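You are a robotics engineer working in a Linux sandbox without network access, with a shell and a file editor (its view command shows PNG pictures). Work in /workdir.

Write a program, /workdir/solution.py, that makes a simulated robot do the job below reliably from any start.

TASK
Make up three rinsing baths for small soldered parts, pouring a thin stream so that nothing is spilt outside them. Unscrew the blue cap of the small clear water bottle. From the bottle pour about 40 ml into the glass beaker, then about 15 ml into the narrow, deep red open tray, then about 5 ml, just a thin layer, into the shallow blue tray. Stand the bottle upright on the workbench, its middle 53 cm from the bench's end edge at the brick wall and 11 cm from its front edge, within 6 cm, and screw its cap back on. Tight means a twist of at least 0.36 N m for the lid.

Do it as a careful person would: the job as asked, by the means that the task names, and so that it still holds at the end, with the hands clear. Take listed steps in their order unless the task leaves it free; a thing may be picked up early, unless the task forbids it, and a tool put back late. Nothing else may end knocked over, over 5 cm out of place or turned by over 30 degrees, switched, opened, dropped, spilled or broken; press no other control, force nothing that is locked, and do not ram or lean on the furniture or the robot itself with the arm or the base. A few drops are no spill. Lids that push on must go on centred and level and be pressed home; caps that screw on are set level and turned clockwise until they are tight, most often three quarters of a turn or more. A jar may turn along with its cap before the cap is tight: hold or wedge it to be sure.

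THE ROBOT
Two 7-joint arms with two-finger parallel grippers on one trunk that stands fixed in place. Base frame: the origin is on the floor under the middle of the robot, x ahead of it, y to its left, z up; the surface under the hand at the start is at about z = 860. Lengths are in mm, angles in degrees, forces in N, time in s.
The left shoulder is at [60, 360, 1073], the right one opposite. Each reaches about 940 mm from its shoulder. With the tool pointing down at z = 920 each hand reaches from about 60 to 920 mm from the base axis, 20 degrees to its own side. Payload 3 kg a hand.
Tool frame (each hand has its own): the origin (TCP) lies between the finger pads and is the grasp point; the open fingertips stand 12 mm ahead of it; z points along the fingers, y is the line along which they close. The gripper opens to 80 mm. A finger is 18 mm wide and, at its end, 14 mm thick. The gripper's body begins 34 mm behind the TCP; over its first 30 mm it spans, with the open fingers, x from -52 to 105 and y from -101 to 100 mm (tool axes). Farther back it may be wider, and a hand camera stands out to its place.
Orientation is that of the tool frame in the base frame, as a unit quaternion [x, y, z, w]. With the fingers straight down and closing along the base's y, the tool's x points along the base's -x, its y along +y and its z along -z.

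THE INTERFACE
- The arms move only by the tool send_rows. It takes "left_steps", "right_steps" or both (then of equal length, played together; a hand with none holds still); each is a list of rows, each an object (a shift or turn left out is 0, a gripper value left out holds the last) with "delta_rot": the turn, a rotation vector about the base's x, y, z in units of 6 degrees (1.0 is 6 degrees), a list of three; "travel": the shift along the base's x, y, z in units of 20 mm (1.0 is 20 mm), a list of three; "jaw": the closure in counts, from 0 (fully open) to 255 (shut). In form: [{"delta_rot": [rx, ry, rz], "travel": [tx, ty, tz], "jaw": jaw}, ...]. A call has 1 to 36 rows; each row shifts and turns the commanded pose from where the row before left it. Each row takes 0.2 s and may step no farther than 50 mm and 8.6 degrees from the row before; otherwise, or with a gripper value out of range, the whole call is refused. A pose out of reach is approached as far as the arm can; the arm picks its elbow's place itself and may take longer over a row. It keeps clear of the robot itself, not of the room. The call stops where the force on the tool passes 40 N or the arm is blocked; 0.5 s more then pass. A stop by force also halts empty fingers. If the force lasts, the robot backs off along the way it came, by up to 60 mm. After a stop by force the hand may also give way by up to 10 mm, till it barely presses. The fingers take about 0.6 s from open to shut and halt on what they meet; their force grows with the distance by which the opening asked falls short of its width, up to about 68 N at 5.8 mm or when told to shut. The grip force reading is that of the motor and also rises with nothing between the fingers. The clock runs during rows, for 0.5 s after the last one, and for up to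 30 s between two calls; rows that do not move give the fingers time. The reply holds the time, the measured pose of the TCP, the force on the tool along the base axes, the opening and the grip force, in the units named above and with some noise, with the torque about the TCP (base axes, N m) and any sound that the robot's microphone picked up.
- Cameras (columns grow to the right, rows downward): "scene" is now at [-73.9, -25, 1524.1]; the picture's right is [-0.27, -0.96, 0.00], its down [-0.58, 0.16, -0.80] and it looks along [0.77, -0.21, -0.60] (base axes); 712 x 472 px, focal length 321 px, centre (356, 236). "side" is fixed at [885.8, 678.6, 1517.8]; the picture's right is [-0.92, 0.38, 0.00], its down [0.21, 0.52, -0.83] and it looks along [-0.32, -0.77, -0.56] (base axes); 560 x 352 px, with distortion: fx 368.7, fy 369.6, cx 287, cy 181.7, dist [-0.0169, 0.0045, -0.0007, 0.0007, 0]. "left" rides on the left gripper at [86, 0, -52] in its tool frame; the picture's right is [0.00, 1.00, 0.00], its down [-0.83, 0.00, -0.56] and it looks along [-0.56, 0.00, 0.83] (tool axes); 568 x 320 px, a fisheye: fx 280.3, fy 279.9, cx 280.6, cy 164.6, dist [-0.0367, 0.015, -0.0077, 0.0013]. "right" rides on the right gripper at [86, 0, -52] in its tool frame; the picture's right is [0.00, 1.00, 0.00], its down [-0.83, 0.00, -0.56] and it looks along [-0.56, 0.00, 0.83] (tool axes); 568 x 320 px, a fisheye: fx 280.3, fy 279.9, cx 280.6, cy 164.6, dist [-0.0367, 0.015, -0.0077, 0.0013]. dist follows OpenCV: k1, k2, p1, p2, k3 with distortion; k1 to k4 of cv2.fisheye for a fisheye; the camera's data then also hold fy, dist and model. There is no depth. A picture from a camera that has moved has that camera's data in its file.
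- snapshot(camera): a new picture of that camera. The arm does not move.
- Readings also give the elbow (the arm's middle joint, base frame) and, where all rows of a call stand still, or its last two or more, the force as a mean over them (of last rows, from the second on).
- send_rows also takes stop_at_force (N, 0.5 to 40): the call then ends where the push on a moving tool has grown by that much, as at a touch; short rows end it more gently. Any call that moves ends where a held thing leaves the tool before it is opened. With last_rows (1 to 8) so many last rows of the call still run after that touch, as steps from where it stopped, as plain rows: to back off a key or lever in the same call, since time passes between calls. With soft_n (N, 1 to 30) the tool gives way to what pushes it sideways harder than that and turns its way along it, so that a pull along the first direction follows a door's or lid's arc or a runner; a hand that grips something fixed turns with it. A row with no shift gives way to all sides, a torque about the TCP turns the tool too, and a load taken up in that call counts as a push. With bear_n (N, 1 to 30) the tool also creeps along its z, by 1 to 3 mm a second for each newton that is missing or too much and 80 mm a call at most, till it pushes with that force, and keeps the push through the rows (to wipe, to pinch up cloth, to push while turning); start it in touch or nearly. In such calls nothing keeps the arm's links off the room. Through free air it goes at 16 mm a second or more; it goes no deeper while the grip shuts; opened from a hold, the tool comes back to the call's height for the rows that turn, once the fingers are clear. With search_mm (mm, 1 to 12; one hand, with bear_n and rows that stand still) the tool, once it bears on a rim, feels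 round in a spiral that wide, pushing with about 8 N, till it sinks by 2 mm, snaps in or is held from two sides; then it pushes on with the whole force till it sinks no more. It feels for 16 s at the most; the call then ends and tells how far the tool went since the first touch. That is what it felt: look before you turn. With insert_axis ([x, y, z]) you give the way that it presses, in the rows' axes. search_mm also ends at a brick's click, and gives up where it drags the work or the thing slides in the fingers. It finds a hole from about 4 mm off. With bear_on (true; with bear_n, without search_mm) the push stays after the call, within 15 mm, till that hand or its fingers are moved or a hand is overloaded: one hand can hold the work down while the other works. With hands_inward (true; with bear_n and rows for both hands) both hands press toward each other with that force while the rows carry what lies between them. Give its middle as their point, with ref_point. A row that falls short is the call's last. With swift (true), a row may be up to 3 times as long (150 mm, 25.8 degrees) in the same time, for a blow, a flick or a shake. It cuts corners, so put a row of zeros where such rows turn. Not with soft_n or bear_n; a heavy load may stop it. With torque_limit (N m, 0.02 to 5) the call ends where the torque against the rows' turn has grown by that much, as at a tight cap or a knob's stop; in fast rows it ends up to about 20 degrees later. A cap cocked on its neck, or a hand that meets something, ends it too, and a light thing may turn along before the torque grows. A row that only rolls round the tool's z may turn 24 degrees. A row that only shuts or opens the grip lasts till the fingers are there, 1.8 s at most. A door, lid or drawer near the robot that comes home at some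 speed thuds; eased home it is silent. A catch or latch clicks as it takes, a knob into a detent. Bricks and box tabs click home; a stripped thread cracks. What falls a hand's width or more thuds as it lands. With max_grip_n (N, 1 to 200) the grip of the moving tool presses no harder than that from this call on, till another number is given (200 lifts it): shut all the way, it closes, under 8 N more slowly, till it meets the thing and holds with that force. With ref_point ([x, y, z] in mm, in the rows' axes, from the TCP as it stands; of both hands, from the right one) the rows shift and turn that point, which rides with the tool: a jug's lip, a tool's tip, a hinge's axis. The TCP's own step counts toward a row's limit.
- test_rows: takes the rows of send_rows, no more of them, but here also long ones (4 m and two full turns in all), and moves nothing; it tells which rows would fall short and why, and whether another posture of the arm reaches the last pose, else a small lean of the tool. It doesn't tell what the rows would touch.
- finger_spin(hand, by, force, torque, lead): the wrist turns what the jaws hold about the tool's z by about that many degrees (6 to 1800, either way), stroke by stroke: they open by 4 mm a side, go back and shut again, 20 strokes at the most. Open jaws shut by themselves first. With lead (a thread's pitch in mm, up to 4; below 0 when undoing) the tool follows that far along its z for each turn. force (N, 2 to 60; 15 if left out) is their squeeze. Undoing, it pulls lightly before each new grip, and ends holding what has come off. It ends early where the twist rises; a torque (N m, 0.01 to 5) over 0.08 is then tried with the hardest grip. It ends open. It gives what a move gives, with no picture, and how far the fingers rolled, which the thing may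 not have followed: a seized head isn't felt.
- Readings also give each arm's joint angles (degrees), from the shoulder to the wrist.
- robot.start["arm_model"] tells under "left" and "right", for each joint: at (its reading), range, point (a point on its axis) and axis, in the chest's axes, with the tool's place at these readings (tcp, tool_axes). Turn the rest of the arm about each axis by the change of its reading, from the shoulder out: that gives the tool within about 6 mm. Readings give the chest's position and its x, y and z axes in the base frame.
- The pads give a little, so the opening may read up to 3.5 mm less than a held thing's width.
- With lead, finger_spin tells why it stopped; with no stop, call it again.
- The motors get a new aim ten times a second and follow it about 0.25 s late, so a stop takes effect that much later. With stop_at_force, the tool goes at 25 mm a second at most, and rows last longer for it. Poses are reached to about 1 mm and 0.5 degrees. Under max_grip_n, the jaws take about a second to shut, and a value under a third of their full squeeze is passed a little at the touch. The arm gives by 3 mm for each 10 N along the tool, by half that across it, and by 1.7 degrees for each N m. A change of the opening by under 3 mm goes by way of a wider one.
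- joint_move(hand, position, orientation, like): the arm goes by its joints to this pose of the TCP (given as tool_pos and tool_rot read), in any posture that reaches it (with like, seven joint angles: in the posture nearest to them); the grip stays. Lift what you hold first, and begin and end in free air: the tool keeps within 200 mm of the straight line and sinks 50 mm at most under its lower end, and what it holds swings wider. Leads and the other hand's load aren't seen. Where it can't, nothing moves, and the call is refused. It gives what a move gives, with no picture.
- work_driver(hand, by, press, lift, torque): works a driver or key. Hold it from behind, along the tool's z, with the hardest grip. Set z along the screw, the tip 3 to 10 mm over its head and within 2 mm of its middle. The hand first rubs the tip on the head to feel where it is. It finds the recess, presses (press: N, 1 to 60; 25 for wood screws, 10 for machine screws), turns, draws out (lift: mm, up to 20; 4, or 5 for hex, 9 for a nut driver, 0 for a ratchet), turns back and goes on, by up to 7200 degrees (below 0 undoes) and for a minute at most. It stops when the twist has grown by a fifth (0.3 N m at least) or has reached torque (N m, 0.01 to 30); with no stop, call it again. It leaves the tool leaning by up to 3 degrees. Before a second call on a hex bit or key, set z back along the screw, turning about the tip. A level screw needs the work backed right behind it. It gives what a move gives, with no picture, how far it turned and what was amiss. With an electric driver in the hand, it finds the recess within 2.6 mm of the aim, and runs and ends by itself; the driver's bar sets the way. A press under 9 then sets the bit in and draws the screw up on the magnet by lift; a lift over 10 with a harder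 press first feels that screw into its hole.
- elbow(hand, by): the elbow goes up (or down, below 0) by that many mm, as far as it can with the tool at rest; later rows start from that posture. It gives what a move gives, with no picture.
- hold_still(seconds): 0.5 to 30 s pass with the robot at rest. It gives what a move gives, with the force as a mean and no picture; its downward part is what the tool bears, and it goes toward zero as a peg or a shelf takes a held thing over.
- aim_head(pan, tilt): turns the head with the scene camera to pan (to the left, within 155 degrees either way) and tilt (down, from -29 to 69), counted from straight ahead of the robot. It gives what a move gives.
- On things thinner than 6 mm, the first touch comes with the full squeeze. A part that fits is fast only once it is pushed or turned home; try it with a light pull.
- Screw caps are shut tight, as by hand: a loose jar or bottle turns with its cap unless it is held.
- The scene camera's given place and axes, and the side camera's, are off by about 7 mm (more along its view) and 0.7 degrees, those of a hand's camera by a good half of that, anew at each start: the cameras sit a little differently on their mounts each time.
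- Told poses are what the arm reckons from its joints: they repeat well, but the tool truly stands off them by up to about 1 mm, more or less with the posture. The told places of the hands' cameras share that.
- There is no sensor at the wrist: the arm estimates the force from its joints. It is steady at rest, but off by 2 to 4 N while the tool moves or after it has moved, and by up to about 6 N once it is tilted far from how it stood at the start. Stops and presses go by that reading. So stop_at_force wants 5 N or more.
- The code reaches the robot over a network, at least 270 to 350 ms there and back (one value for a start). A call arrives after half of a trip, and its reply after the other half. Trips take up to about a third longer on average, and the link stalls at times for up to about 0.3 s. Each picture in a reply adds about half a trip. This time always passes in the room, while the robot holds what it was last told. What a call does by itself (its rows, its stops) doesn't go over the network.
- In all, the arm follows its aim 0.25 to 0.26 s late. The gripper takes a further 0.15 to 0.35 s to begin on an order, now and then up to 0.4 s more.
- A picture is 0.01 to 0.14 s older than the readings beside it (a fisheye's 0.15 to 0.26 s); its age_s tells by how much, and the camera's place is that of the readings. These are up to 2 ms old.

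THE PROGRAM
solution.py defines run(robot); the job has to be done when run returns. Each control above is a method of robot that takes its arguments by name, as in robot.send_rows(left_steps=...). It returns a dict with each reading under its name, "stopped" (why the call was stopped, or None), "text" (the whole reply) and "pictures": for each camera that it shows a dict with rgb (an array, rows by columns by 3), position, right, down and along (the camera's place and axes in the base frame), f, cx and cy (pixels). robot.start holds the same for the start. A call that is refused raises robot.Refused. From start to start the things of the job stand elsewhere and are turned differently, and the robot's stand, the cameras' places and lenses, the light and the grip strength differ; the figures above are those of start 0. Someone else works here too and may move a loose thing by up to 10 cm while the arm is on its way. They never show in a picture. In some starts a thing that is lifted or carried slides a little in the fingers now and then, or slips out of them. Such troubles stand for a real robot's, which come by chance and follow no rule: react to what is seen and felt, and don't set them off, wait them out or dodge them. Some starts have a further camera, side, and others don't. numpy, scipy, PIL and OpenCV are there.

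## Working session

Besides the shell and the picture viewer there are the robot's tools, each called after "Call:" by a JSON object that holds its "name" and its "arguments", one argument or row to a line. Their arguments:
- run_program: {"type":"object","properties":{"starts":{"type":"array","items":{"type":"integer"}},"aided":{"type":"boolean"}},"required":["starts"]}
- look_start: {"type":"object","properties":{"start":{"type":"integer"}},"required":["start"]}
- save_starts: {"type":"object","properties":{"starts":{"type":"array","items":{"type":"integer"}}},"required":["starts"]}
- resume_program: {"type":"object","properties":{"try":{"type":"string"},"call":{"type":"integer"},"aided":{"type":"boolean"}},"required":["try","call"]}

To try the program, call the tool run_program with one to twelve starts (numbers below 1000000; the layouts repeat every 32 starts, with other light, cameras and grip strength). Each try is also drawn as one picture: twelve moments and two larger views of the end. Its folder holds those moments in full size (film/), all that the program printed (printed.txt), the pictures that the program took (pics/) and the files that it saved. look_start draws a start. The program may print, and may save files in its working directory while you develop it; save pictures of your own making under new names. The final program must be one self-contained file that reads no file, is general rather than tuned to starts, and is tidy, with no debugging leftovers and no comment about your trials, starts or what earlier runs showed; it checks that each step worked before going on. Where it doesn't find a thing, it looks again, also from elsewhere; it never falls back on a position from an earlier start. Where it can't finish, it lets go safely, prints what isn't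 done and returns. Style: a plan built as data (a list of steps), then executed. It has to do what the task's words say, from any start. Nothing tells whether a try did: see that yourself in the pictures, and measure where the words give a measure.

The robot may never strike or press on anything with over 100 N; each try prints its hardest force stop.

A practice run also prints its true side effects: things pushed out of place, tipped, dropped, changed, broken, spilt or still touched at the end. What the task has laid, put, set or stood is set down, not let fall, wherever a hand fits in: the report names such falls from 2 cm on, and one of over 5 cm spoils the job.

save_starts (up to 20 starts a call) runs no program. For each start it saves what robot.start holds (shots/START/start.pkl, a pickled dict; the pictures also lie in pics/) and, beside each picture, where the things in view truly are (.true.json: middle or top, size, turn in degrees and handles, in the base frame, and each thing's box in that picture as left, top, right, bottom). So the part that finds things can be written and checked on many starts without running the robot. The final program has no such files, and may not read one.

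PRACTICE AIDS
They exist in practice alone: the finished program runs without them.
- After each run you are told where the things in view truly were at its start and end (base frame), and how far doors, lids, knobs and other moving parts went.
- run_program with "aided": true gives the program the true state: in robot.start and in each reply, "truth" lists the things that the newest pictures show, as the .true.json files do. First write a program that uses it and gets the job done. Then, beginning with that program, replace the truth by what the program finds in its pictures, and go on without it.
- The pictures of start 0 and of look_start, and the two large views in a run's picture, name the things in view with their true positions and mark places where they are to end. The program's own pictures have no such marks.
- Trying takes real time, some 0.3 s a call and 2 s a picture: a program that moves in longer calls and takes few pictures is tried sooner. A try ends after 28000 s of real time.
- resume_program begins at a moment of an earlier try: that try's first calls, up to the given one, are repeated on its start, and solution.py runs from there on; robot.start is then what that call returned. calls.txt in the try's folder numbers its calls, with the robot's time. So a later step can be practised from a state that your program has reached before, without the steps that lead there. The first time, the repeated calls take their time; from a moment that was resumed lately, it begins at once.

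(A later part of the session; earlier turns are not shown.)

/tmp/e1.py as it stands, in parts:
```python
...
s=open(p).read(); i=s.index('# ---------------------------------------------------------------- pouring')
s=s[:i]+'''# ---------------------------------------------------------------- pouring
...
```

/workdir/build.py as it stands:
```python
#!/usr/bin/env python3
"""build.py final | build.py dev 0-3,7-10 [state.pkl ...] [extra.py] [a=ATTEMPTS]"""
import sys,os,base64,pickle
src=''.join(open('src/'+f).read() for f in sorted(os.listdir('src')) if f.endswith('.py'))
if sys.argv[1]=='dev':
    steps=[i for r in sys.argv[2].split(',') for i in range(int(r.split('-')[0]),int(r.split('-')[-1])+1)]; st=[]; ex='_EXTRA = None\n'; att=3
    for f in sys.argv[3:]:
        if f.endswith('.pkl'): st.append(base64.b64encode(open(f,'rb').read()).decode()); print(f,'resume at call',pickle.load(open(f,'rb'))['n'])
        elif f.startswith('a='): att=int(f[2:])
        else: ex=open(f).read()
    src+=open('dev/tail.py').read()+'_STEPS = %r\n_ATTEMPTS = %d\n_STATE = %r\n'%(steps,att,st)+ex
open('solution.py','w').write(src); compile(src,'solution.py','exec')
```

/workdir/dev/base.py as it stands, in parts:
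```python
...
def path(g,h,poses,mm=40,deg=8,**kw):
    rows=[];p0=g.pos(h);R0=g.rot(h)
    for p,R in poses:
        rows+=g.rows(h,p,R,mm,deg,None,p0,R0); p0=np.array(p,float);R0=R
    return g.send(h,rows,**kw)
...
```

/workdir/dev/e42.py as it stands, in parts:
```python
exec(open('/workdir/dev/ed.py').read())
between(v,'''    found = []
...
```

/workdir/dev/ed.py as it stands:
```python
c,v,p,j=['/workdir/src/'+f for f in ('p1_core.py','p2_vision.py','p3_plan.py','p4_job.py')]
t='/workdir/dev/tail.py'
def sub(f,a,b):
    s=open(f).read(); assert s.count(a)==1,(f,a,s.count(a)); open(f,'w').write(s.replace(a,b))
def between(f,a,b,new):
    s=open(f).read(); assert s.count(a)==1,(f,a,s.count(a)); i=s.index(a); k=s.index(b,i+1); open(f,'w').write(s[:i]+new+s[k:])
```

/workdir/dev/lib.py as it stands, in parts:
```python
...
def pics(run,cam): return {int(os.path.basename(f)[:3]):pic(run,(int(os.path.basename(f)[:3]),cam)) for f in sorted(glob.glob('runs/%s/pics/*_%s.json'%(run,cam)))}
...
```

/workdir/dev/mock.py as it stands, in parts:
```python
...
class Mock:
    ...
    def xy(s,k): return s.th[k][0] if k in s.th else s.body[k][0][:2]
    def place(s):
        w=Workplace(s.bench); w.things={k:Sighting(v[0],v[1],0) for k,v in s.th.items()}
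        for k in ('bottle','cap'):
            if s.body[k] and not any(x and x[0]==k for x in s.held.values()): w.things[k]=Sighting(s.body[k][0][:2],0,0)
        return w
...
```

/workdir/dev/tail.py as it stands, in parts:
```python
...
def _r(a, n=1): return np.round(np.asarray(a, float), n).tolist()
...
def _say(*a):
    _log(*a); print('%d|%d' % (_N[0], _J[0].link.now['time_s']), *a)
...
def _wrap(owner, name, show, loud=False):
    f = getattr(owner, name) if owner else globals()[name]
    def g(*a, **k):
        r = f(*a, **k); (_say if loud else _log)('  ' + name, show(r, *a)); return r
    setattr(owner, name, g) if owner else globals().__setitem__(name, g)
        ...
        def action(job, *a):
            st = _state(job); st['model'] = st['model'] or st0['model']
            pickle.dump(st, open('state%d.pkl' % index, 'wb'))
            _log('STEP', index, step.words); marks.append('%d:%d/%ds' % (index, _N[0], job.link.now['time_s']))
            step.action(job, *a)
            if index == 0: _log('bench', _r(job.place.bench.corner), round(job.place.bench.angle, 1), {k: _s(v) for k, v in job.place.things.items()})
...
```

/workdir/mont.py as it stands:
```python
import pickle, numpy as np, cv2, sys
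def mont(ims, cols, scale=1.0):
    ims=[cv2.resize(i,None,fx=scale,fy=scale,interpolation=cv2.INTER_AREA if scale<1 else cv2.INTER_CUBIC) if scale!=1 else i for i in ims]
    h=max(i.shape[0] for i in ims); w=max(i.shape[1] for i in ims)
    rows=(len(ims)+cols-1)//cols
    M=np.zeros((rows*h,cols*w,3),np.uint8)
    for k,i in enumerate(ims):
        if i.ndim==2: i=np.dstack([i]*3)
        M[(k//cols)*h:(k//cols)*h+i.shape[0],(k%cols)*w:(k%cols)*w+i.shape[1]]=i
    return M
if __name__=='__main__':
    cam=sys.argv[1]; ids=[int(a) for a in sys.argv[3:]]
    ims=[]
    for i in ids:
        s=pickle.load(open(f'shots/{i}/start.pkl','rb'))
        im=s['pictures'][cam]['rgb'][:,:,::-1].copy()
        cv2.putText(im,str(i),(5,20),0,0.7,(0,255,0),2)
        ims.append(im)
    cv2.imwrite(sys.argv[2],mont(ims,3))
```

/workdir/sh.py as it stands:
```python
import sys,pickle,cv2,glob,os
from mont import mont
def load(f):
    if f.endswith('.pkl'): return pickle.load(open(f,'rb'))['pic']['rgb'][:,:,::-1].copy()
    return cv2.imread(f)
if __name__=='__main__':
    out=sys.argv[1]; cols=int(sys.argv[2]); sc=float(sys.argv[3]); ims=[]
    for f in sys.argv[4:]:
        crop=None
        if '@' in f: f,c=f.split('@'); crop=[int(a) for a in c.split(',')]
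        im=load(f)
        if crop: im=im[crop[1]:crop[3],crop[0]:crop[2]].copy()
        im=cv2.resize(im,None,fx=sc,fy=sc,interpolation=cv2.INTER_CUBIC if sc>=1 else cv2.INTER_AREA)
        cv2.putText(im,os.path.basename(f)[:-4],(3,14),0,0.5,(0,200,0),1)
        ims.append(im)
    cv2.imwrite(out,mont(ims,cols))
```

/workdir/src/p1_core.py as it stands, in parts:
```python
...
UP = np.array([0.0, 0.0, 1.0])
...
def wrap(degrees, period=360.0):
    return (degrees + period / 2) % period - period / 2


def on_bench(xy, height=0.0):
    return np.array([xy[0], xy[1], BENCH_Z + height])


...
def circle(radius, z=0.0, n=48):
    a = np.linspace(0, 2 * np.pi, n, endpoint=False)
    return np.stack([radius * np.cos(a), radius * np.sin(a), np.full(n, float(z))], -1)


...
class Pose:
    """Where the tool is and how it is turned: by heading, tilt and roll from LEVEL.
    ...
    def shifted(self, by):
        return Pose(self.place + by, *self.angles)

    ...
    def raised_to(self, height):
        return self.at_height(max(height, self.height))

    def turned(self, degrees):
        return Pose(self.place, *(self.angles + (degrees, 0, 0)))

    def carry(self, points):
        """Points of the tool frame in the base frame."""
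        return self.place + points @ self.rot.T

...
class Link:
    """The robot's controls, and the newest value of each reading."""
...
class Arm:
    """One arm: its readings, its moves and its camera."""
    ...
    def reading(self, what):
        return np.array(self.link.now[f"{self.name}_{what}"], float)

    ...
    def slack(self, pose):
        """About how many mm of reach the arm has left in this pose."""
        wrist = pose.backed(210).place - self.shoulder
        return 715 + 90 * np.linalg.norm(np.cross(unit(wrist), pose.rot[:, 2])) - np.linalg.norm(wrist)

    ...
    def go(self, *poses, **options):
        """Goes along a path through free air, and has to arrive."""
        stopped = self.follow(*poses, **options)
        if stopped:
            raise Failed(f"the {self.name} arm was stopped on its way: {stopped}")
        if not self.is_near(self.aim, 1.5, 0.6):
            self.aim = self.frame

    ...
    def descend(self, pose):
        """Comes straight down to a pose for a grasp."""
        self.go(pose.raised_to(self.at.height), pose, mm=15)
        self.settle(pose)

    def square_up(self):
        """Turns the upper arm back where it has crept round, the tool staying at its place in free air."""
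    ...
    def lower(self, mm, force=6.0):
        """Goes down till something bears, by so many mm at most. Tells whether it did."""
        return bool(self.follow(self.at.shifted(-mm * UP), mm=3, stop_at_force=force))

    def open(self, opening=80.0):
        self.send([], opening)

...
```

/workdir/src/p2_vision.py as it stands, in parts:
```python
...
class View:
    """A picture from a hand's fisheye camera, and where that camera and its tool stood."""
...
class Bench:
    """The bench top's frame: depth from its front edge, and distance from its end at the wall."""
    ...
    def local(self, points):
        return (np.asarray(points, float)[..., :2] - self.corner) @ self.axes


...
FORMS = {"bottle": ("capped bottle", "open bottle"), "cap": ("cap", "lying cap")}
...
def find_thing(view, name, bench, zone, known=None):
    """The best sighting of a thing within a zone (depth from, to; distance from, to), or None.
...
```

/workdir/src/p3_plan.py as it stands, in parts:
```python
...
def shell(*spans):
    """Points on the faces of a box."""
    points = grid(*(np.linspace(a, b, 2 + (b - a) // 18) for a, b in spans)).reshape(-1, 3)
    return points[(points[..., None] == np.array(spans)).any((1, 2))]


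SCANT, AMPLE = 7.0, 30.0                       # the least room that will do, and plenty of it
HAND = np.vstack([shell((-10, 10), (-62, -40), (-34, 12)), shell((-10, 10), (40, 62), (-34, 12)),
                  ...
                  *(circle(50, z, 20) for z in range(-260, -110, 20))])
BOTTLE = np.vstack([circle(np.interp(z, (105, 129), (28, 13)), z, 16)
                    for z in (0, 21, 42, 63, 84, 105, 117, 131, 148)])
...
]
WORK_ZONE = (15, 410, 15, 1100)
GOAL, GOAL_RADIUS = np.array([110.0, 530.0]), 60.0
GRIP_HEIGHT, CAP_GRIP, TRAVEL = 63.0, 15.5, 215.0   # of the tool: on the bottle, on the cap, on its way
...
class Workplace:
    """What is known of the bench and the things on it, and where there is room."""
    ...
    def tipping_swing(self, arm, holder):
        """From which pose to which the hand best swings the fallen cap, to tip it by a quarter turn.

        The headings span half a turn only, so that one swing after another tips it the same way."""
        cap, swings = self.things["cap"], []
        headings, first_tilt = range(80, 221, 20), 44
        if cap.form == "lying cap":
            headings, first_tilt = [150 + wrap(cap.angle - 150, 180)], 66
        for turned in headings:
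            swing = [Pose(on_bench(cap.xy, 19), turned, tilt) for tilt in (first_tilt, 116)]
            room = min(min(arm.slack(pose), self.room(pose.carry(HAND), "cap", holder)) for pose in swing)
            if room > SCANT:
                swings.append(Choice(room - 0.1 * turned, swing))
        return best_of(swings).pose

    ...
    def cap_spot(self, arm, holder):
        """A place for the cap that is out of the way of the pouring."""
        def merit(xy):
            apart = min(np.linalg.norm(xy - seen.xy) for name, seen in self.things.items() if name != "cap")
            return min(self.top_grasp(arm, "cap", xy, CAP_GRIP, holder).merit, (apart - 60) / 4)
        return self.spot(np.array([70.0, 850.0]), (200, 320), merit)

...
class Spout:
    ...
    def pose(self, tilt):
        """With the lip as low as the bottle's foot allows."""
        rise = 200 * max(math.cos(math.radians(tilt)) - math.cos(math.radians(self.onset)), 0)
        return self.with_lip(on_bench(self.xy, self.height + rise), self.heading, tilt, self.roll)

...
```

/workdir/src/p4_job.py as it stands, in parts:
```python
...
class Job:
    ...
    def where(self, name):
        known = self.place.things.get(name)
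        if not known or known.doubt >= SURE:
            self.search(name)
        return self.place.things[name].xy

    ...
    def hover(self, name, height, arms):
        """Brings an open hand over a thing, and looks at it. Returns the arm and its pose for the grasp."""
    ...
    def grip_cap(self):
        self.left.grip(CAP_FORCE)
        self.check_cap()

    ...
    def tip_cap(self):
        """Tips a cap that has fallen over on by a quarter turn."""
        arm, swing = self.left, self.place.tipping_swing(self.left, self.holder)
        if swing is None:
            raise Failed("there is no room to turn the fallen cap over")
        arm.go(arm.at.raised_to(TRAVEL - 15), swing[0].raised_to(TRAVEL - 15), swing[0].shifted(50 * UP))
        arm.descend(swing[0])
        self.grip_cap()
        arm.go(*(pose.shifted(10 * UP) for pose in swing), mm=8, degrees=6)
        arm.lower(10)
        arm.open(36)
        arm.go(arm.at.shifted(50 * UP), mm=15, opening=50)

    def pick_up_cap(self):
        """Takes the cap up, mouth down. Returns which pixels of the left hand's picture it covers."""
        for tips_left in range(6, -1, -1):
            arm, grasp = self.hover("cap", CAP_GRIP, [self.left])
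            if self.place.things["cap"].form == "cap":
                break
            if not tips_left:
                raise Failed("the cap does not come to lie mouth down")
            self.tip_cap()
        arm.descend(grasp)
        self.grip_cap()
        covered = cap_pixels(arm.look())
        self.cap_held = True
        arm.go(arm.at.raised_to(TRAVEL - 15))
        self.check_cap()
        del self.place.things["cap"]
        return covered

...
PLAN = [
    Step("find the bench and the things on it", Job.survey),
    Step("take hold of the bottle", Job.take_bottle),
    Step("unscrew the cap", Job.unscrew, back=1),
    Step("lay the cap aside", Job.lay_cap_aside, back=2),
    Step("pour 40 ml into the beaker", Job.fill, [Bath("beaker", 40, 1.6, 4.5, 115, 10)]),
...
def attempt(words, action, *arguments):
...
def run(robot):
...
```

View /workdir/runs/041_start78/film.png

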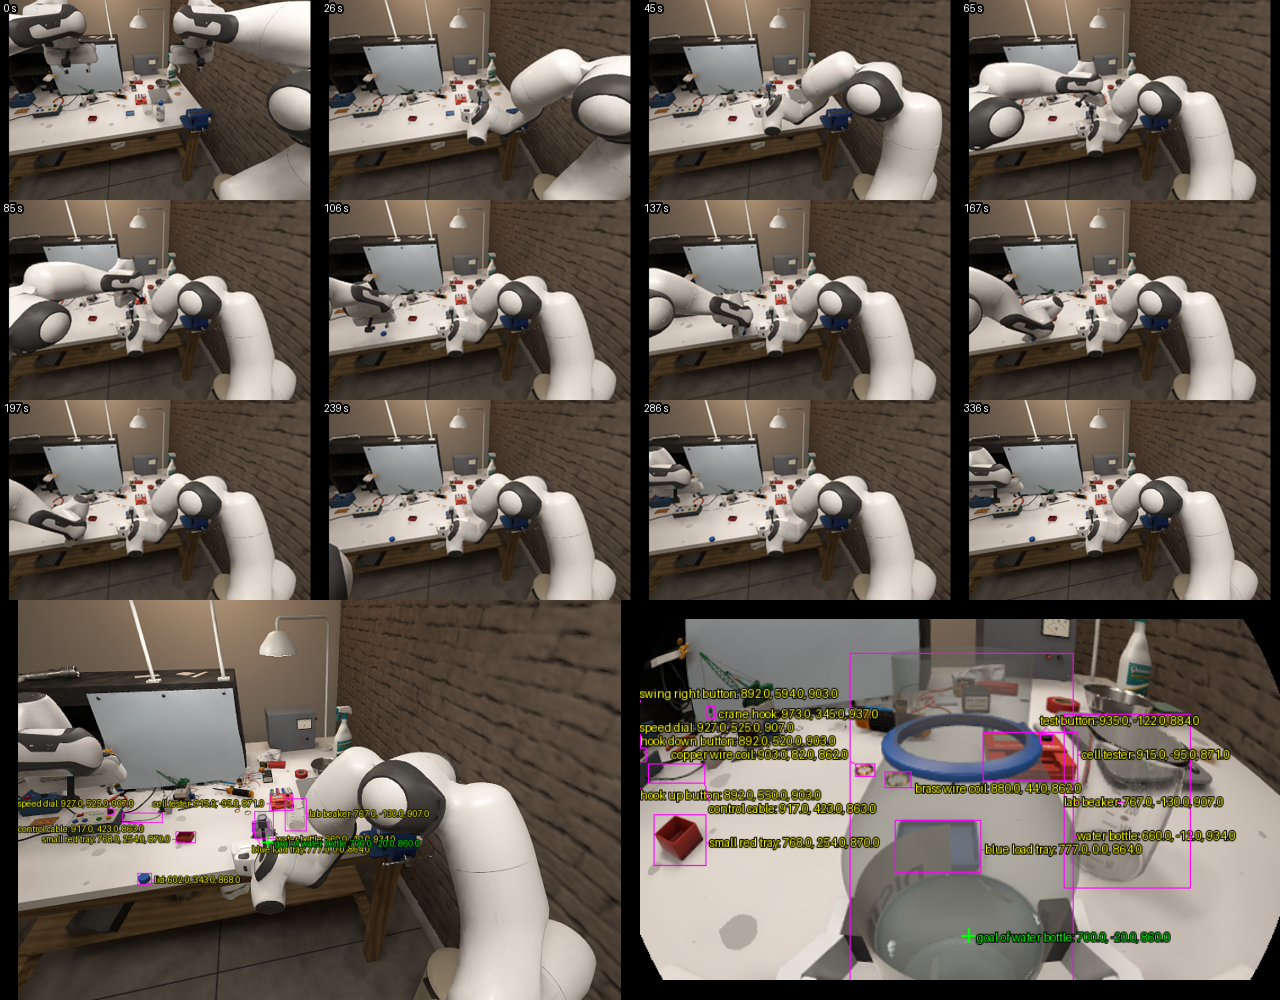

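```bash
cd /workdir && awk '$1>=70 && $1<=97' runs/041_start78/log.txt | grep -v "None)" | grep -v "tray'" | cut -c1-200; awk '$1>=74 && $1<=91' runs/041_start70/log.txt | grep "'cap'" | cut -c1-200
```

```text
  70  148.5 l 1  [659.7, 221.6, 1005.7] F [0.2, -0.2, 1.0] M [0.1, 0.16, -0.34] w 59.6 0.0 J [22.0, 30.0, -1.0, 85.0, -23.0, 90.0, -40.0]  [('heard', 'thud')]
  70  148.5 dropped at [659.6, 221.2, 1005.7] [115.0, 56.0, 0.0]
  71  152.3 hold_still  
  72  156.5 l 17  [659.4, 306.0, 925.4] F [-1.2, -1.2, 0.0] M [0.08, 0.02, -0.37] w 59.6 0.1 J [12.0, 20.0, -7.0, 115.0, 3.0, 46.0, 3.0]  
  73  156.5 snapshot left 
  73  156.5   find_thing ('cap', ([604.7, 337.5], -3, 0.6))
  74  160.5 l 11  [604.6, 338.0, 925.7] F [-0.9, -1.1, 0.2] M [0.05, -0.23, -0.2] w 59.6 0.1 J [10.0, 11.0, -8.0, 128.0, 2.0, 41.0, 0.0]  
  75  160.5 snapshot left 
  75  160.5   find_thing ('cap', ([604.2, 338.3], 0, 0.9))
  76  166.7 l 22  [605.1, 339.3, 928.8] F [2.6, -0.5, 1.3] M [0.18, 0.1, -0.12] w 59.6 0.1 J [20.0, 16.0, -6.0, 124.0, -54.0, 59.0, -49.0]  
  77  168.7 l 6  [604.9, 339.4, 878.6] F [1.4, -1.2, 0.8] M [0.08, 0.2, -0.18] w 59.6 0.1 J [19.0, 22.0, -6.0, 124.0, -57.0, 55.0, -44.0]  
  78  169.7 l 1  [604.6, 338.4, 878.8] F [1.5, -0.3, 1.0] M [0.02, 0.21, -0.24] w 59.6 0.1 J [19.0, 22.0, -6.0, 124.0, -57.0, 55.0, -44.0]  
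  79  171.7 l 1 {'max_grip_n': 55.0} [604.5, 338.5, 879.3] F [1.8, 0.2, 0.7] M [0.04, 0.16, -0.18] w 28.1 52.7 J [19.0, 22.0, -6.0, 124.0, -57.0, 56.0, -44.0]  
  80  175.7 l 16  [604.4, 338.5, 889.7] F [-1.4, -1.1, -0.7] M [0.3, -0.24, -0.26] w 28.1 52.3 J [-19.0, 19.0, 16.0, 123.0, 27.0, 48.0, -124.0]  
  81  177.7 l 6 {'stop_at_force': 6.0} [604.1, 338.5, 879.3] F [-1.2, -0.8, 0.0] M [0.14, -0.39, -0.23] w 28.1 52.6 J [-19.0, 20.0, 16.0, 123.0, 28.0, 47.0, -125.0]  
  82  179.1 l 1  [604.0, 338.5, 879.3] F [-1.2, -0.8, -0.4] M [0.13, -0.39, -0.24] w 36.1 0.1 J [-19.0, 20.0, 16.0, 123.0, 28.0, 47.0, -125.0]  
  83  181.8 l 7  [604.4, 338.5, 929.1] F [-1.8, -1.0, -1.1] M [-0.03, -0.36, -0.28] w 50.0 0.1 J [-19.0, 15.0, 16.0, 123.0, 27.0, 53.0, -122.0]  
  83  181.8   tip_cap ('upturned cap', [80.0, 116.0, 0.0], [-19.0, 15.0, 16.0, 123.0, 27.0, 53.0, -122.0])
  84  187.4 l 22  [604.5, 338.7, 925.4] F [-1.7, -0.5, -0.4] M [0.29, -0.2, -0.22] w 60.1 0.0 J [-16.0, 12.0, 19.0, 127.0, -6.0, 42.0, 6.0]  
  85  187.4 snapshot left 
  85  187.4   find_thing ('cap', ([600.3, 333.1], 85, 0.9))
  86  193.3 l 21  [600.2, 333.8, 929.1] F [0.4, 0.2, 0.9] M [-0.05, -0.06, -0.35] w 60.1 0.0 J [-15.0, 13.0, 24.0, 126.0, -39.0, 51.0, -59.0]  
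  87  195.3 l 6  [600.1, 333.1, 879.3] F [0.3, -0.1, 1.3] M [0.09, 0.06, -0.29] w 60.1 0.1 J [-13.0, 19.0, 22.0, 126.0, -45.0, 47.0, -54.0]  
  88  197.4 l 1 {'max_grip_n': 55.0} [600.2, 333.2, 879.2] F [0.4, 0.0, 1.4] M [0.07, 0.05, -0.3] w 28.5 50.6 J [-13.0, 19.0, 22.0, 126.0, -44.0, 47.0, -54.0]  
  89  200.6 l 12  [600.5, 333.5, 889.2] F [-1.8, -0.2, -1.0] M [-0.1, -0.2, -0.23] w 28.5 51.0 J [-45.0, 23.0, 43.0, 126.0, 15.0, 42.0, -111.0]  
  90  202.6 l 6 {'stop_at_force': 6.0} [600.5, 332.8, 879.3] F [-1.3, -0.2, -0.9] M [-0.03, -0.15, -0.1] w 28.5 50.7 J [-45.0, 24.0, 42.0, 126.0, 14.0, 41.0, -111.0]  
  91  204.0 l 1  [600.3, 332.9, 879.4] F [-1.5, 0.2, -1.0] M [-0.02, -0.2, -0.11] w 36.5 0.0 J [-45.0, 24.0, 43.0, 127.0, 14.0, 40.0, -111.0]  
  92  206.6 l 7  [600.0, 333.4, 929.3] F [-1.9, -0.4, -0.5] M [0.04, -0.32, -0.18] w 49.5 0.0 J [-48.0, 17.0, 45.0, 126.0, 18.0, 47.0, -112.0]  
  92  206.6   tip_cap ('lying cap', [85.0, 116.0, 0.0], [-48.0, 17.0, 45.0, 126.0, 18.0, 47.0, -112.0])
  93  212.2 l 22  [600.8, 333.0, 925.1] F [-0.7, 0.0, 0.4] M [0.05, -0.16, -0.11] w 59.5 0.1 J [-52.0, 19.0, 56.0, 128.0, -23.0, 44.0, 19.0]  
  94  212.2 snapshot left 
  95  215.8 l 9  [431.3, 341.8, 1100.5] F [0.0, -0.8, -0.2] M [0.11, -0.18, -0.29] w 59.5 0.2 J [-36.0, -51.0, 35.0, 155.0, 35.0, 59.0, -27.0]  
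  96  215.8 snapshot left 
  97  218.5 l 5  [541.6, 305.2, 1099.9] F [-0.9, -0.8, 0.4] M [0.31, -0.02, -0.3] w 59.5 0.1 J [-46.0, -29.0, 48.0, 138.0, 30.0, 51.0, -22.0]  
  77  151.4   find_thing ('cap', ([671.8, 362.7], -1, 0.6))
  79  155.7   find_thing ('cap', ([671.4, 363.2], -1, 0.8))
  88  181.9   find_thing ('cap', ([675.1, 327.9], 1, 0.9))
  90  185.7   find_thing ('cap', ([674.8, 327.8], 2, 0.8))
```

```bash
cd /workdir && awk '$1>=78 && $1<=90' runs/041_start70/log.txt | grep -v "None)" | grep -v "tray'" | cut -c1-200; ls runs/041_start70/pics | grep left.png | tr '\n' ' '
```

```text
  78  155.7 l 12  [671.3, 362.8, 925.6] F [1.4, -1.6, 2.1] M [0.27, 0.15, 0.21] w 59.7 0.0 J [4.0, 21.0, -5.0, 113.0, 3.0, 46.0, -2.0]  
  79  155.7 snapshot left 
  79  155.7   find_thing ('cap', ([671.4, 363.2], -1, 0.8))
  80  161.9 l 22  [671.7, 362.5, 928.6] F [2.9, -1.1, 2.9] M [-0.32, 0.41, 0.44] w 59.7 0.0 J [13.0, 24.0, -3.0, 112.0, -54.0, 60.0, -54.0]  
  81  164.0 l 6  [671.2, 362.6, 878.4] F [2.7, 0.0, 1.4] M [-0.19, 0.5, 0.46] w 59.7 0.1 J [13.0, 30.0, -4.0, 111.0, -56.0, 56.0, -50.0]  
  82  166.2 l 1 {'max_grip_n': 55.0} [671.1, 362.6, 878.4] F [2.9, 0.2, 0.8] M [-0.13, 0.49, 0.47] w 28.4 50.0 J [13.0, 29.0, -4.0, 111.0, -56.0, 56.0, -50.0]  
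  83  170.3 l 16  [671.4, 362.8, 888.6] F [1.6, -0.4, -0.3] M [0.07, 0.19, 0.19] w 28.3 50.3 J [-29.0, 31.0, 25.0, 108.0, 16.0, 53.0, -117.0]  
  84  172.5 l 6 {'stop_at_force': 6.0} [671.9, 363.1, 881.9] F [0.9, 1.1, 0.3] M [0.04, 0.06, 0.25] w 28.3 50.3 J [-29.0, 32.0, 25.0, 107.0, 15.0, 52.0, -117.0] stopped in row 6 (left hand): the force
  85  173.8 l 1  [670.9, 362.9, 881.9] F [0.7, 0.3, 0.9] M [0.01, 0.16, 0.28] w 36.3 0.0 J [-29.0, 32.0, 25.0, 108.0, 16.0, 52.0, -117.0]  
  86  176.4 l 7  [671.3, 363.1, 931.4] F [3.0, 0.1, -0.2] M [0.02, 0.27, -0.12] w 50.3 0.0 J [-30.0, 27.0, 26.0, 107.0, 16.0, 57.0, -116.0]  
  86  176.4   tip_cap ('upturned cap', [80.0, 116.0, 0.0], [-30.0, 27.0, 26.0, 107.0, 16.0, 57.0, -116.0])
  87  181.9 l 22  [671.6, 363.0, 925.2] F [1.2, 0.1, 3.0] M [0.05, 0.33, 0.22] w 60.3 0.0 J [-14.0, 22.0, 15.0, 113.0, -7.0, 47.0, 5.0]  
  88  181.9 snapshot left 
  88  181.9   find_thing ('cap', ([675.1, 327.9], 1, 0.9))
  89  185.7 l 10  [675.0, 327.4, 925.6] F [2.6, -0.3, 2.3] M [0.07, 0.36, 0.17] w 60.3 0.0 J [-14.0, 22.0, 18.0, 112.0, -9.0, 47.0, 9.0]  
  90  185.7 snapshot left 
  90  185.7   find_thing ('cap', ([674.8, 327.8], 2, 0.8))
  90  185.7 FAILED there is no room to turn the fallen cap over
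000_left.png 002_left.png 005_left.png 077_left.png 086_left.png 089_left.png 098_left.png 101_left.png 112_left.png 115_left.png 140_left.png 163_left.png 186_left.png 
```

```bash
cd /workdir && python3 sh.py tmp_a.png 3 0.75 runs/041_start70/pics/089_left.png runs/041_start70/pics/098_left.png runs/041_start70/pics/101_left.png
```

```text
(no output)
```

View /workdir/tmp_a.png

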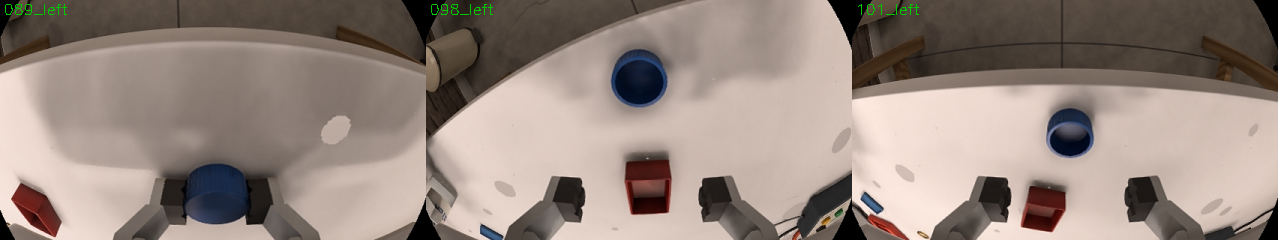

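```bash
cd /workdir && python3 sh.py tmp_a.png 2 0.9 runs/041_start70/pics/112_left.png runs/041_start70/pics/115_left.png
```

```text
(no output)
```

View /workdir/tmp_a.png

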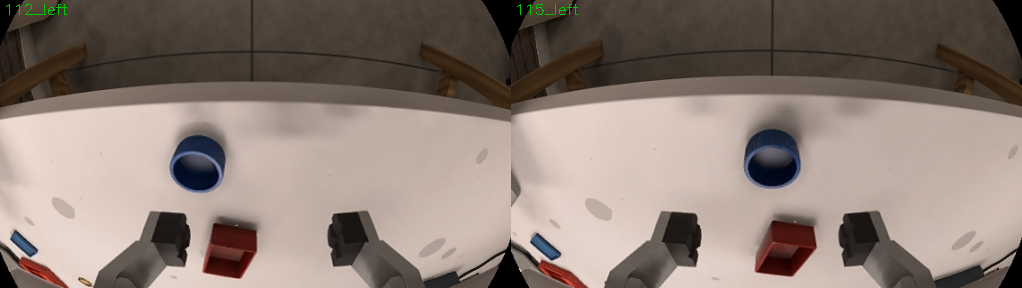

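```bash
cd /workdir && cat > dev/e43.py <<'EOF'
exec(open('/workdir/dev/ed.py').read())
between(p,'''SCANT, AMPLE = 7.0''','''BOTTLE = np''','''def hand(opening):
    """Points on the fingers, the gripper's body, its camera and the wrist (tool frame)."""
    finger = shell((-10, 10), (opening // 2, opening // 2 + 22), (-34, 12))
    return np.vstack([finger, finger * (1, -1, 1), shell((-52, 52), (-101, 101), (-110, -34)),
                      shell((52, 105), (-25, 25), (-80, -34)),
                      *(circle(50, z, 20) for z in range(-260, -110, 20))])


SCANT, AMPLE = 7.0, 30.0                       # the least room that will do, and plenty of it
HAND, NARROW_HAND = hand(80), hand(44)
''')
sub(p,'WORK_ZONE = (15, 410, 15, 1100)','WORK_ZONE = (0, 410, 15, 1100)')
sub(p,'range(80, 221, 20), 44','range(80, 221, 20), 38')
sub(p,'(first_tilt, 116)]','(first_tilt, 122)]')
sub(p,'''            room = min(min(arm.slack(pose), self.room(pose.carry(HAND), "cap", holder)) for pose in swing)
''','''            points = np.vstack([pose.carry(NARROW_HAND) for pose in swing])
            room = min(self.room(points, "cap", holder), *map(arm.slack, swing))
''')
sub(p,'''        """A place for the cap that is out of the way of the pouring."""''','''        """A place for the cap that is back from the bench's edge, and out of the way of the pouring."""''')
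sub(p,'np.array([70.0, 850.0])','np.array([130.0, 850.0])')
between(j,'''        arm.go(arm.at.raised_to(TRAVEL - 15), swing[0].raised_to''','''    def pick_up_cap''','''        arm.go(arm.at.raised_to(TRAVEL - 15), opening=44)
        arm.square_up()
        arm.go(swing[0].raised_to(TRAVEL - 15), swing[0].shifted(50 * UP))
        arm.descend(swing[0])
        self.grip_cap()
        arm.go(*(pose.shifted(10 * UP) for pose in swing), mm=8, degrees=6)
        arm.lower(12)
        arm.open(36)
        arm.go(arm.at.shifted(50 * UP), mm=15, opening=44)

''')
EOF
python3 dev/e43.py && awk 'length>110' src/*.py; cat > dev/t23.py <<'EOF'
exec(open('/workdir/dev/mock.py').read().split("if __name__")[0])
import io,contextlib
L=[i for r in sys.argv[1].split(',') for i in range(int(r.split('-')[0]),int(r.split('-')[-1])+1)]
_cs=Workplace.cap_spot
def cs(self,*a):
    r=_cs(self,*a); S.append((self.bench.local(r).round().tolist(), round(np.linalg.norm(r-self.things['red tray'].xy)))); return r
Workplace.cap_spot=cs
for i in L:
    S=[]; M=Mock(i); l=Link(M); ARMS={h:Arm(l,h) for h in ('left','right')}; out=io.StringIO()
    with contextlib.redirect_stdout(out): run(M)
    print(i,M.n,S,'red',M.bench.local(M.xy('red tray')).round().tolist(),M.warn or '',[x for x in out.getvalue().splitlines() if ' ml are' not in x],flush=True)
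EOF
nproc; (python3 dev/t23.py 0-15 > tmp1.txt &  python3 dev/t23.py 16-31 > tmp2.txt; wait); cat tmp1.txt tmp2.txt
```

```text
2
0 192 [([130.0, 850.0], 181)] red [172.0, 674.0]  ['Done.']
1 166 [([80.0, 800.0], 152)] red [199.0, 895.0]  ['Done.']
2 188 [([130.0, 1000.0], 180)] red [141.0, 820.0]  ['Done.']
3 171 [([180.0, 950.0], 184)] red [71.0, 802.0]  ['Done.']
4 193 [([130.0, 1050.0], 187)] red [164.0, 866.0]  ['Done.']
5 153 [([130.0, 900.0], 187)] red [199.0, 726.0]  ['Done.']
6 188 [([130.0, 1050.0], 210)] red [124.0, 840.0]  ['Done.']
7 158 [([130.0, 900.0], 199)] red [154.0, 702.0]  ['Done.']
8 158 [([130.0, 900.0], 213)] red [138.0, 687.0]  ['Done.']
9 182 [([130.0, 850.0], 178)] red [306.0, 822.0]  ['Done.']
10 153 [([80.0, 950.0], 182)] red [127.0, 774.0]  ['Done.']
11 199 [([80.0, 800.0], 181)] red [253.0, 852.0]  ['Done.']
12 199 [([80.0, 950.0], 176)] red [153.0, 790.0]  ['Done.']
13 188 [([130.0, 850.0], 184)] red [308.0, 802.0]  ['Done.']
14 177 [([80.0, 950.0], 176)] red [178.0, 804.0]  ['Done.']
15 188 [([180.0, 950.0], 184)] red [80.0, 795.0]  ['Done.']
16 177 [([130.0, 950.0], 179)] red [174.0, 777.0]  ['Done.']
17 164 [([130.0, 900.0], 199)] red [123.0, 701.0]  ['Done.']
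18 166 [([130.0, 900.0], 202)] red [166.0, 701.0]  ['Done.']
19 155 [([180.0, 900.0], 177)] red [96.0, 744.0]  ['Done.']
20 193 [([80.0, 850.0], 200)] red [269.0, 785.0]  ['Done.']
21 188 [([180.0, 950.0], 183)] red [123.0, 776.0]  ['Done.']
22 204 [([130.0, 1050.0], 207)] red [138.0, 843.0]  ['Done.']
23 199 [([80.0, 850.0], 185)] red [265.0, 852.0]  ['Done.']
24 182 [([180.0, 950.0], 173)] red [116.0, 789.0]  ['Done.']
25 210 [([130.0, 900.0], 189)] red [201.0, 725.0]  ['Done.']
26 153 [([130.0, 850.0], 181)] red [106.0, 671.0]  ['Done.']
27 188 [([130.0, 950.0], 193)] red [189.0, 766.0]  ['Done.']
28 182 [([80.0, 750.0], 165)] red [169.0, 889.0]  ['Done.']
29 153 [([130.0, 850.0], 187)] red [84.0, 669.0]  ['Done.']
30 153 [([130.0, 850.0], 208)] red [89.0, 646.0]  ['Done.']
31 177 [([130.0, 850.0], 206)] red [297.0, 729.0]  ['Done.']
```

```bash
cd /workdir && sed -i 's/WORK_ZONE = (0, 410, 15, 1100)/WORK_ZONE = (0, 410, 15, 1160)/' src/p3_plan.py && cat > dev/t24.py <<'EOF'
exec(open('/workdir/dev/lib.py').read())
import re
NEW=dict(FORMS); tot=0
for r in sys.argv[1:]:
    L=open(r+'/log.txt').read(); run=os.path.basename(r)
    m=[x for x in re.findall(r'find_mount (\[.*\]|None)',L) if x!='None']; b=re.findall(r'find_bench \((\[.*\]), (\S+)\)',L)
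    bench=Bench(json.loads(b[-1][0]),float(b[-1][1]))
    for cam,mt in zip(('left','right'),m):
        for n,p in pics(run,cam).items():
            v=View(p,np.array(json.loads(mt))); tot+=1
            for name in ('cap','blue tray','red tray','bottle')+(('beaker',) if n%3==0 or n<12 else ()):
                FORMS['cap']=('cap',); a=find_thing(v,name,bench,(15,410,15,1100))
                FORMS.update(NEW); c=find_thing(v,name,bench,WORK_ZONE)
                if (a is None)!=(c is None) or a and np.linalg.norm(a.xy-c.xy)>3:
                    f=lambda s: s and (bench.local(s.xy).round().tolist(),round(float(s.doubt),1),s.form)
                    print(run,cam,n,name,f(a),'->',f(c),flush=True)
print(tot)
EOF
(python3 dev/t24.py runs/037_start7* runs/037_start8[0-3] > tmp1.txt 2>&1 &  python3 dev/t24.py runs/037_start8[4-9] runs/036_start70 > tmp2.txt 2>&1; wait); cat tmp1.txt tmp2.txt
```

```text
037_start77 left 155 cap ([75.0, 850.0], 3.4, 'cap') -> ([75.0, 843.0], 3.2, 'lying cap')
037_start77 left 198 cap None -> ([399.0, 432.0], 5.2, 'lying cap')
037_start78 left 126 cap ([69.0, 954.0], 2.7, 'cap') -> ([67.0, 948.0], 2.3, 'lying cap')
037_start78 left 206 cap None -> ([396.0, 436.0], 5.1, 'lying cap')
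037_start78 right 187 cap None -> ([395.0, 437.0], 6.3, 'lying cap')
037_start79 left 127 cap ([166.0, 954.0], 3.7, 'cap') -> ([160.0, 946.0], 3.7, 'lying cap')
037_start79 left 143 cap ([166.0, 954.0], 3.8, 'cap') -> ([160.0, 946.0], 3.7, 'lying cap')
037_start79 left 157 cap ([166.0, 954.0], 3.7, 'cap') -> ([160.0, 947.0], 3.7, 'lying cap')
037_start79 left 169 cap ([166.0, 954.0], 3.9, 'cap') -> ([160.0, 946.0], 3.8, 'lying cap')
037_start79 right 231 cap None -> ([398.0, 448.0], 6.5, 'lying cap')
037_start81 left 182 cap None -> ([396.0, 435.0], 5.0, 'lying cap')
037_start81 right 102 cap ([73.0, 900.0], 3.2, 'cap') -> ([71.0, 892.0], 3.1, 'lying cap')
037_start83 right 102 cap ([71.0, 948.0], 3.2, 'cap') -> ([68.0, 940.0], 3.0, 'lying cap')
037_start83 right 149 cap ([71.0, 948.0], 3.2, 'cap') -> ([69.0, 939.0], 3.1, 'lying cap')
037_start83 right 166 cap ([71.0, 947.0], 3.4, 'cap') -> ([70.0, 937.0], 3.4, 'lying cap')
037_start83 right 182 cap ([71.0, 947.0], 3.6, 'cap') -> ([70.0, 937.0], 3.4, 'lying cap')
349
037_start84 left 192 cap ([70.0, 850.0], 2.9, 'cap') -> ([67.0, 842.0], 2.9, 'lying cap')
037_start84 right 11 cap None -> ([398.0, 430.0], 5.2, 'lying cap')
037_start84 right 87 cap None -> ([178.0, 488.0], 2.8, 'lying cap')
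037_start84 right 129 cap ([71.0, 854.0], 2.8, 'cap') -> ([69.0, 845.0], 2.8, 'lying cap')
037_start84 right 258 cap ([72.0, 853.0], 2.7, 'cap') -> ([69.0, 845.0], 2.7, 'lying cap')
037_start85 left 135 cap None -> ([398.0, 442.0], 6.3, 'lying cap')
037_start85 left 154 cap ([71.0, 950.0], 2.6, 'cap') -> ([68.0, 947.0], 2.5, 'lying cap')
037_start85 left 156 cap ([71.0, 948.0], 3.2, 'cap') -> ([72.0, 940.0], 3.1, 'lying cap')
037_start85 left 169 cap ([70.0, 950.0], 2.6, 'cap') -> ([67.0, 947.0], 2.5, 'lying cap')
037_start85 left 184 cap ([71.0, 950.0], 3.8, 'cap') -> ([72.0, 940.0], 3.8, 'lying cap')
037_start85 left 201 cap None -> ([398.0, 441.0], 6.2, 'lying cap')
037_start86 left 132 cap None -> ([71.0, 1000.0], 2.0, 'lying cap')
037_start86 left 142 cap ([74.0, 1001.0], 2.7, 'cap') -> ([72.0, 994.0], 2.7, 'lying cap')
037_start86 left 145 cap None -> ([72.0, 1001.0], 2.8, 'lying cap')
037_start86 left 171 cap ([74.0, 1002.0], 2.8, 'cap') -> ([71.0, 994.0], 2.8, 'lying cap')
037_start87 left 117 cap ([70.0, 851.0], 3.2, 'cap') -> ([67.0, 842.0], 3.1, 'lying cap')
037_start87 left 155 cap ([70.0, 851.0], 3.2, 'cap') -> ([67.0, 843.0], 3.1, 'lying cap')
037_start87 left 180 cap None -> ([68.0, 853.0], 3.5, 'lying cap')
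037_start87 left 184 cap ([70.0, 852.0], 2.4, 'cap') -> ([69.0, 848.0], 2.1, 'lying cap')
037_start87 right 206 cap ([69.0, 850.0], 2.8, 'cap') -> ([67.0, 842.0], 2.8, 'lying cap')
037_start88 left 138 cap ([74.0, 956.0], 2.5, 'cap') -> ([71.0, 953.0], 2.1, 'lying cap')
037_start88 left 176 cap ([74.0, 956.0], 2.4, 'cap') -> ([71.0, 953.0], 2.0, 'lying cap')
037_start88 left 188 cap ([74.0, 956.0], 2.5, 'cap') -> ([71.0, 953.0], 2.3, 'lying cap')
037_start88 left 200 cap ([73.0, 955.0], 3.6, 'cap') -> ([73.0, 946.0], 3.6, 'lying cap')
037_start89 right 219 cap ([71.0, 848.0], 4.2, 'cap') -> ([398.0, 431.0], 4.0, 'lying cap')
037_start89 right 221 cap ([69.0, 842.0], 8.7, 'cap') -> ([63.0, 826.0], 8.2, 'lying cap')
036_start70 left 198 cap ([75.0, 1001.0], 2.6, 'cap') -> ([72.0, 998.0], 2.0, 'lying cap')
036_start70 left 211 cap ([75.0, 1001.0], 2.7, 'cap') -> ([72.0, 998.0], 1.9, 'lying cap')
036_start70 left 213 cap ([72.0, 995.0], 3.0, 'cap') -> ([73.0, 987.0], 2.9, 'lying cap')
036_start70 left 225 cap ([72.0, 991.0], 4.2, 'cap') -> ([72.0, 981.0], 4.1, 'lying cap')
036_start70 left 227 cap ([72.0, 994.0], 3.6, 'cap') -> ([70.0, 985.0], 3.4, 'lying cap')
036_start70 left 239 cap ([72.0, 991.0], 4.1, 'cap') -> ([72.0, 981.0], 4.0, 'lying cap')
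036_start70 left 241 cap ([72.0, 993.0], 3.5, 'cap') -> ([70.0, 984.0], 3.4, 'lying cap')
036_start70 left 250 cap ([74.0, 995.0], 3.3, 'cap') -> ([70.0, 987.0], 3.3, 'lying cap')
036_start70 left 253 cap ([72.0, 992.0], 4.1, 'cap') -> ([72.0, 981.0], 4.1, 'lying cap')
036_start70 left 256 cap ([71.0, 994.0], 3.5, 'cap') -> ([69.0, 984.0], 3.4, 'lying cap')
036_start70 right 9 cap None -> ([198.0, 463.0], 6.9, 'lying cap')
481
```

```bash
cd /workdir && cat > dev/x9.py <<'EOF'
def _EXTRA(job):
    for s in PLAN[:4] + PLAN[7:8]: s.action(job, *s.arguments)
    arm = job.left; rng = np.random.default_rng(int(abs(job.where('cap')[1]) * 100))
    _wrap(Job, 'tip_cap', lambda r, j: (j.place.things['cap'].form, _r(j.place.things['cap'].xy, 0), _r(j.left.at.angles, 0), _r(j.left.reading('joint angles'), 0)), True)
    def cycle(target):
        job.hover('cap', CAP_GRIP, [arm]); job.tip_cap(); job.hover('cap', CAP_GRIP, [arm])
        seen = job.place.things['cap']; h = 150 + wrap(seen.angle - 150, 180)
        p = Pose(on_bench(seen.xy, 19), h, 90); arm.go(p.shifted(47 * UP)); arm.descend(p); job.grip_cap()
        arm.go(p.shifted(10 * UP), p.turned(target - h).shifted(10 * UP)); arm.lower(11); arm.open(50)
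        _say('laid', seen.form, round(target))
        job.pick_up_cap(); _say('picked', job.left.opening)
    for k, target in enumerate((rng.uniform(130, 190), rng.uniform(190, 245))):
        if not attempt('cycle', cycle, target): attempt('let go', job.recover); attempt('stand', job.stand_at_goal)
        attempt('lay', job.lay_cap_aside)
    for s in PLAN[8:]: attempt(s.words, s.action, job, *s.arguments)
    _say('done')
EOF
python3 build.py dev 0-10 dev/x9.py
```

```text
(no output)
```

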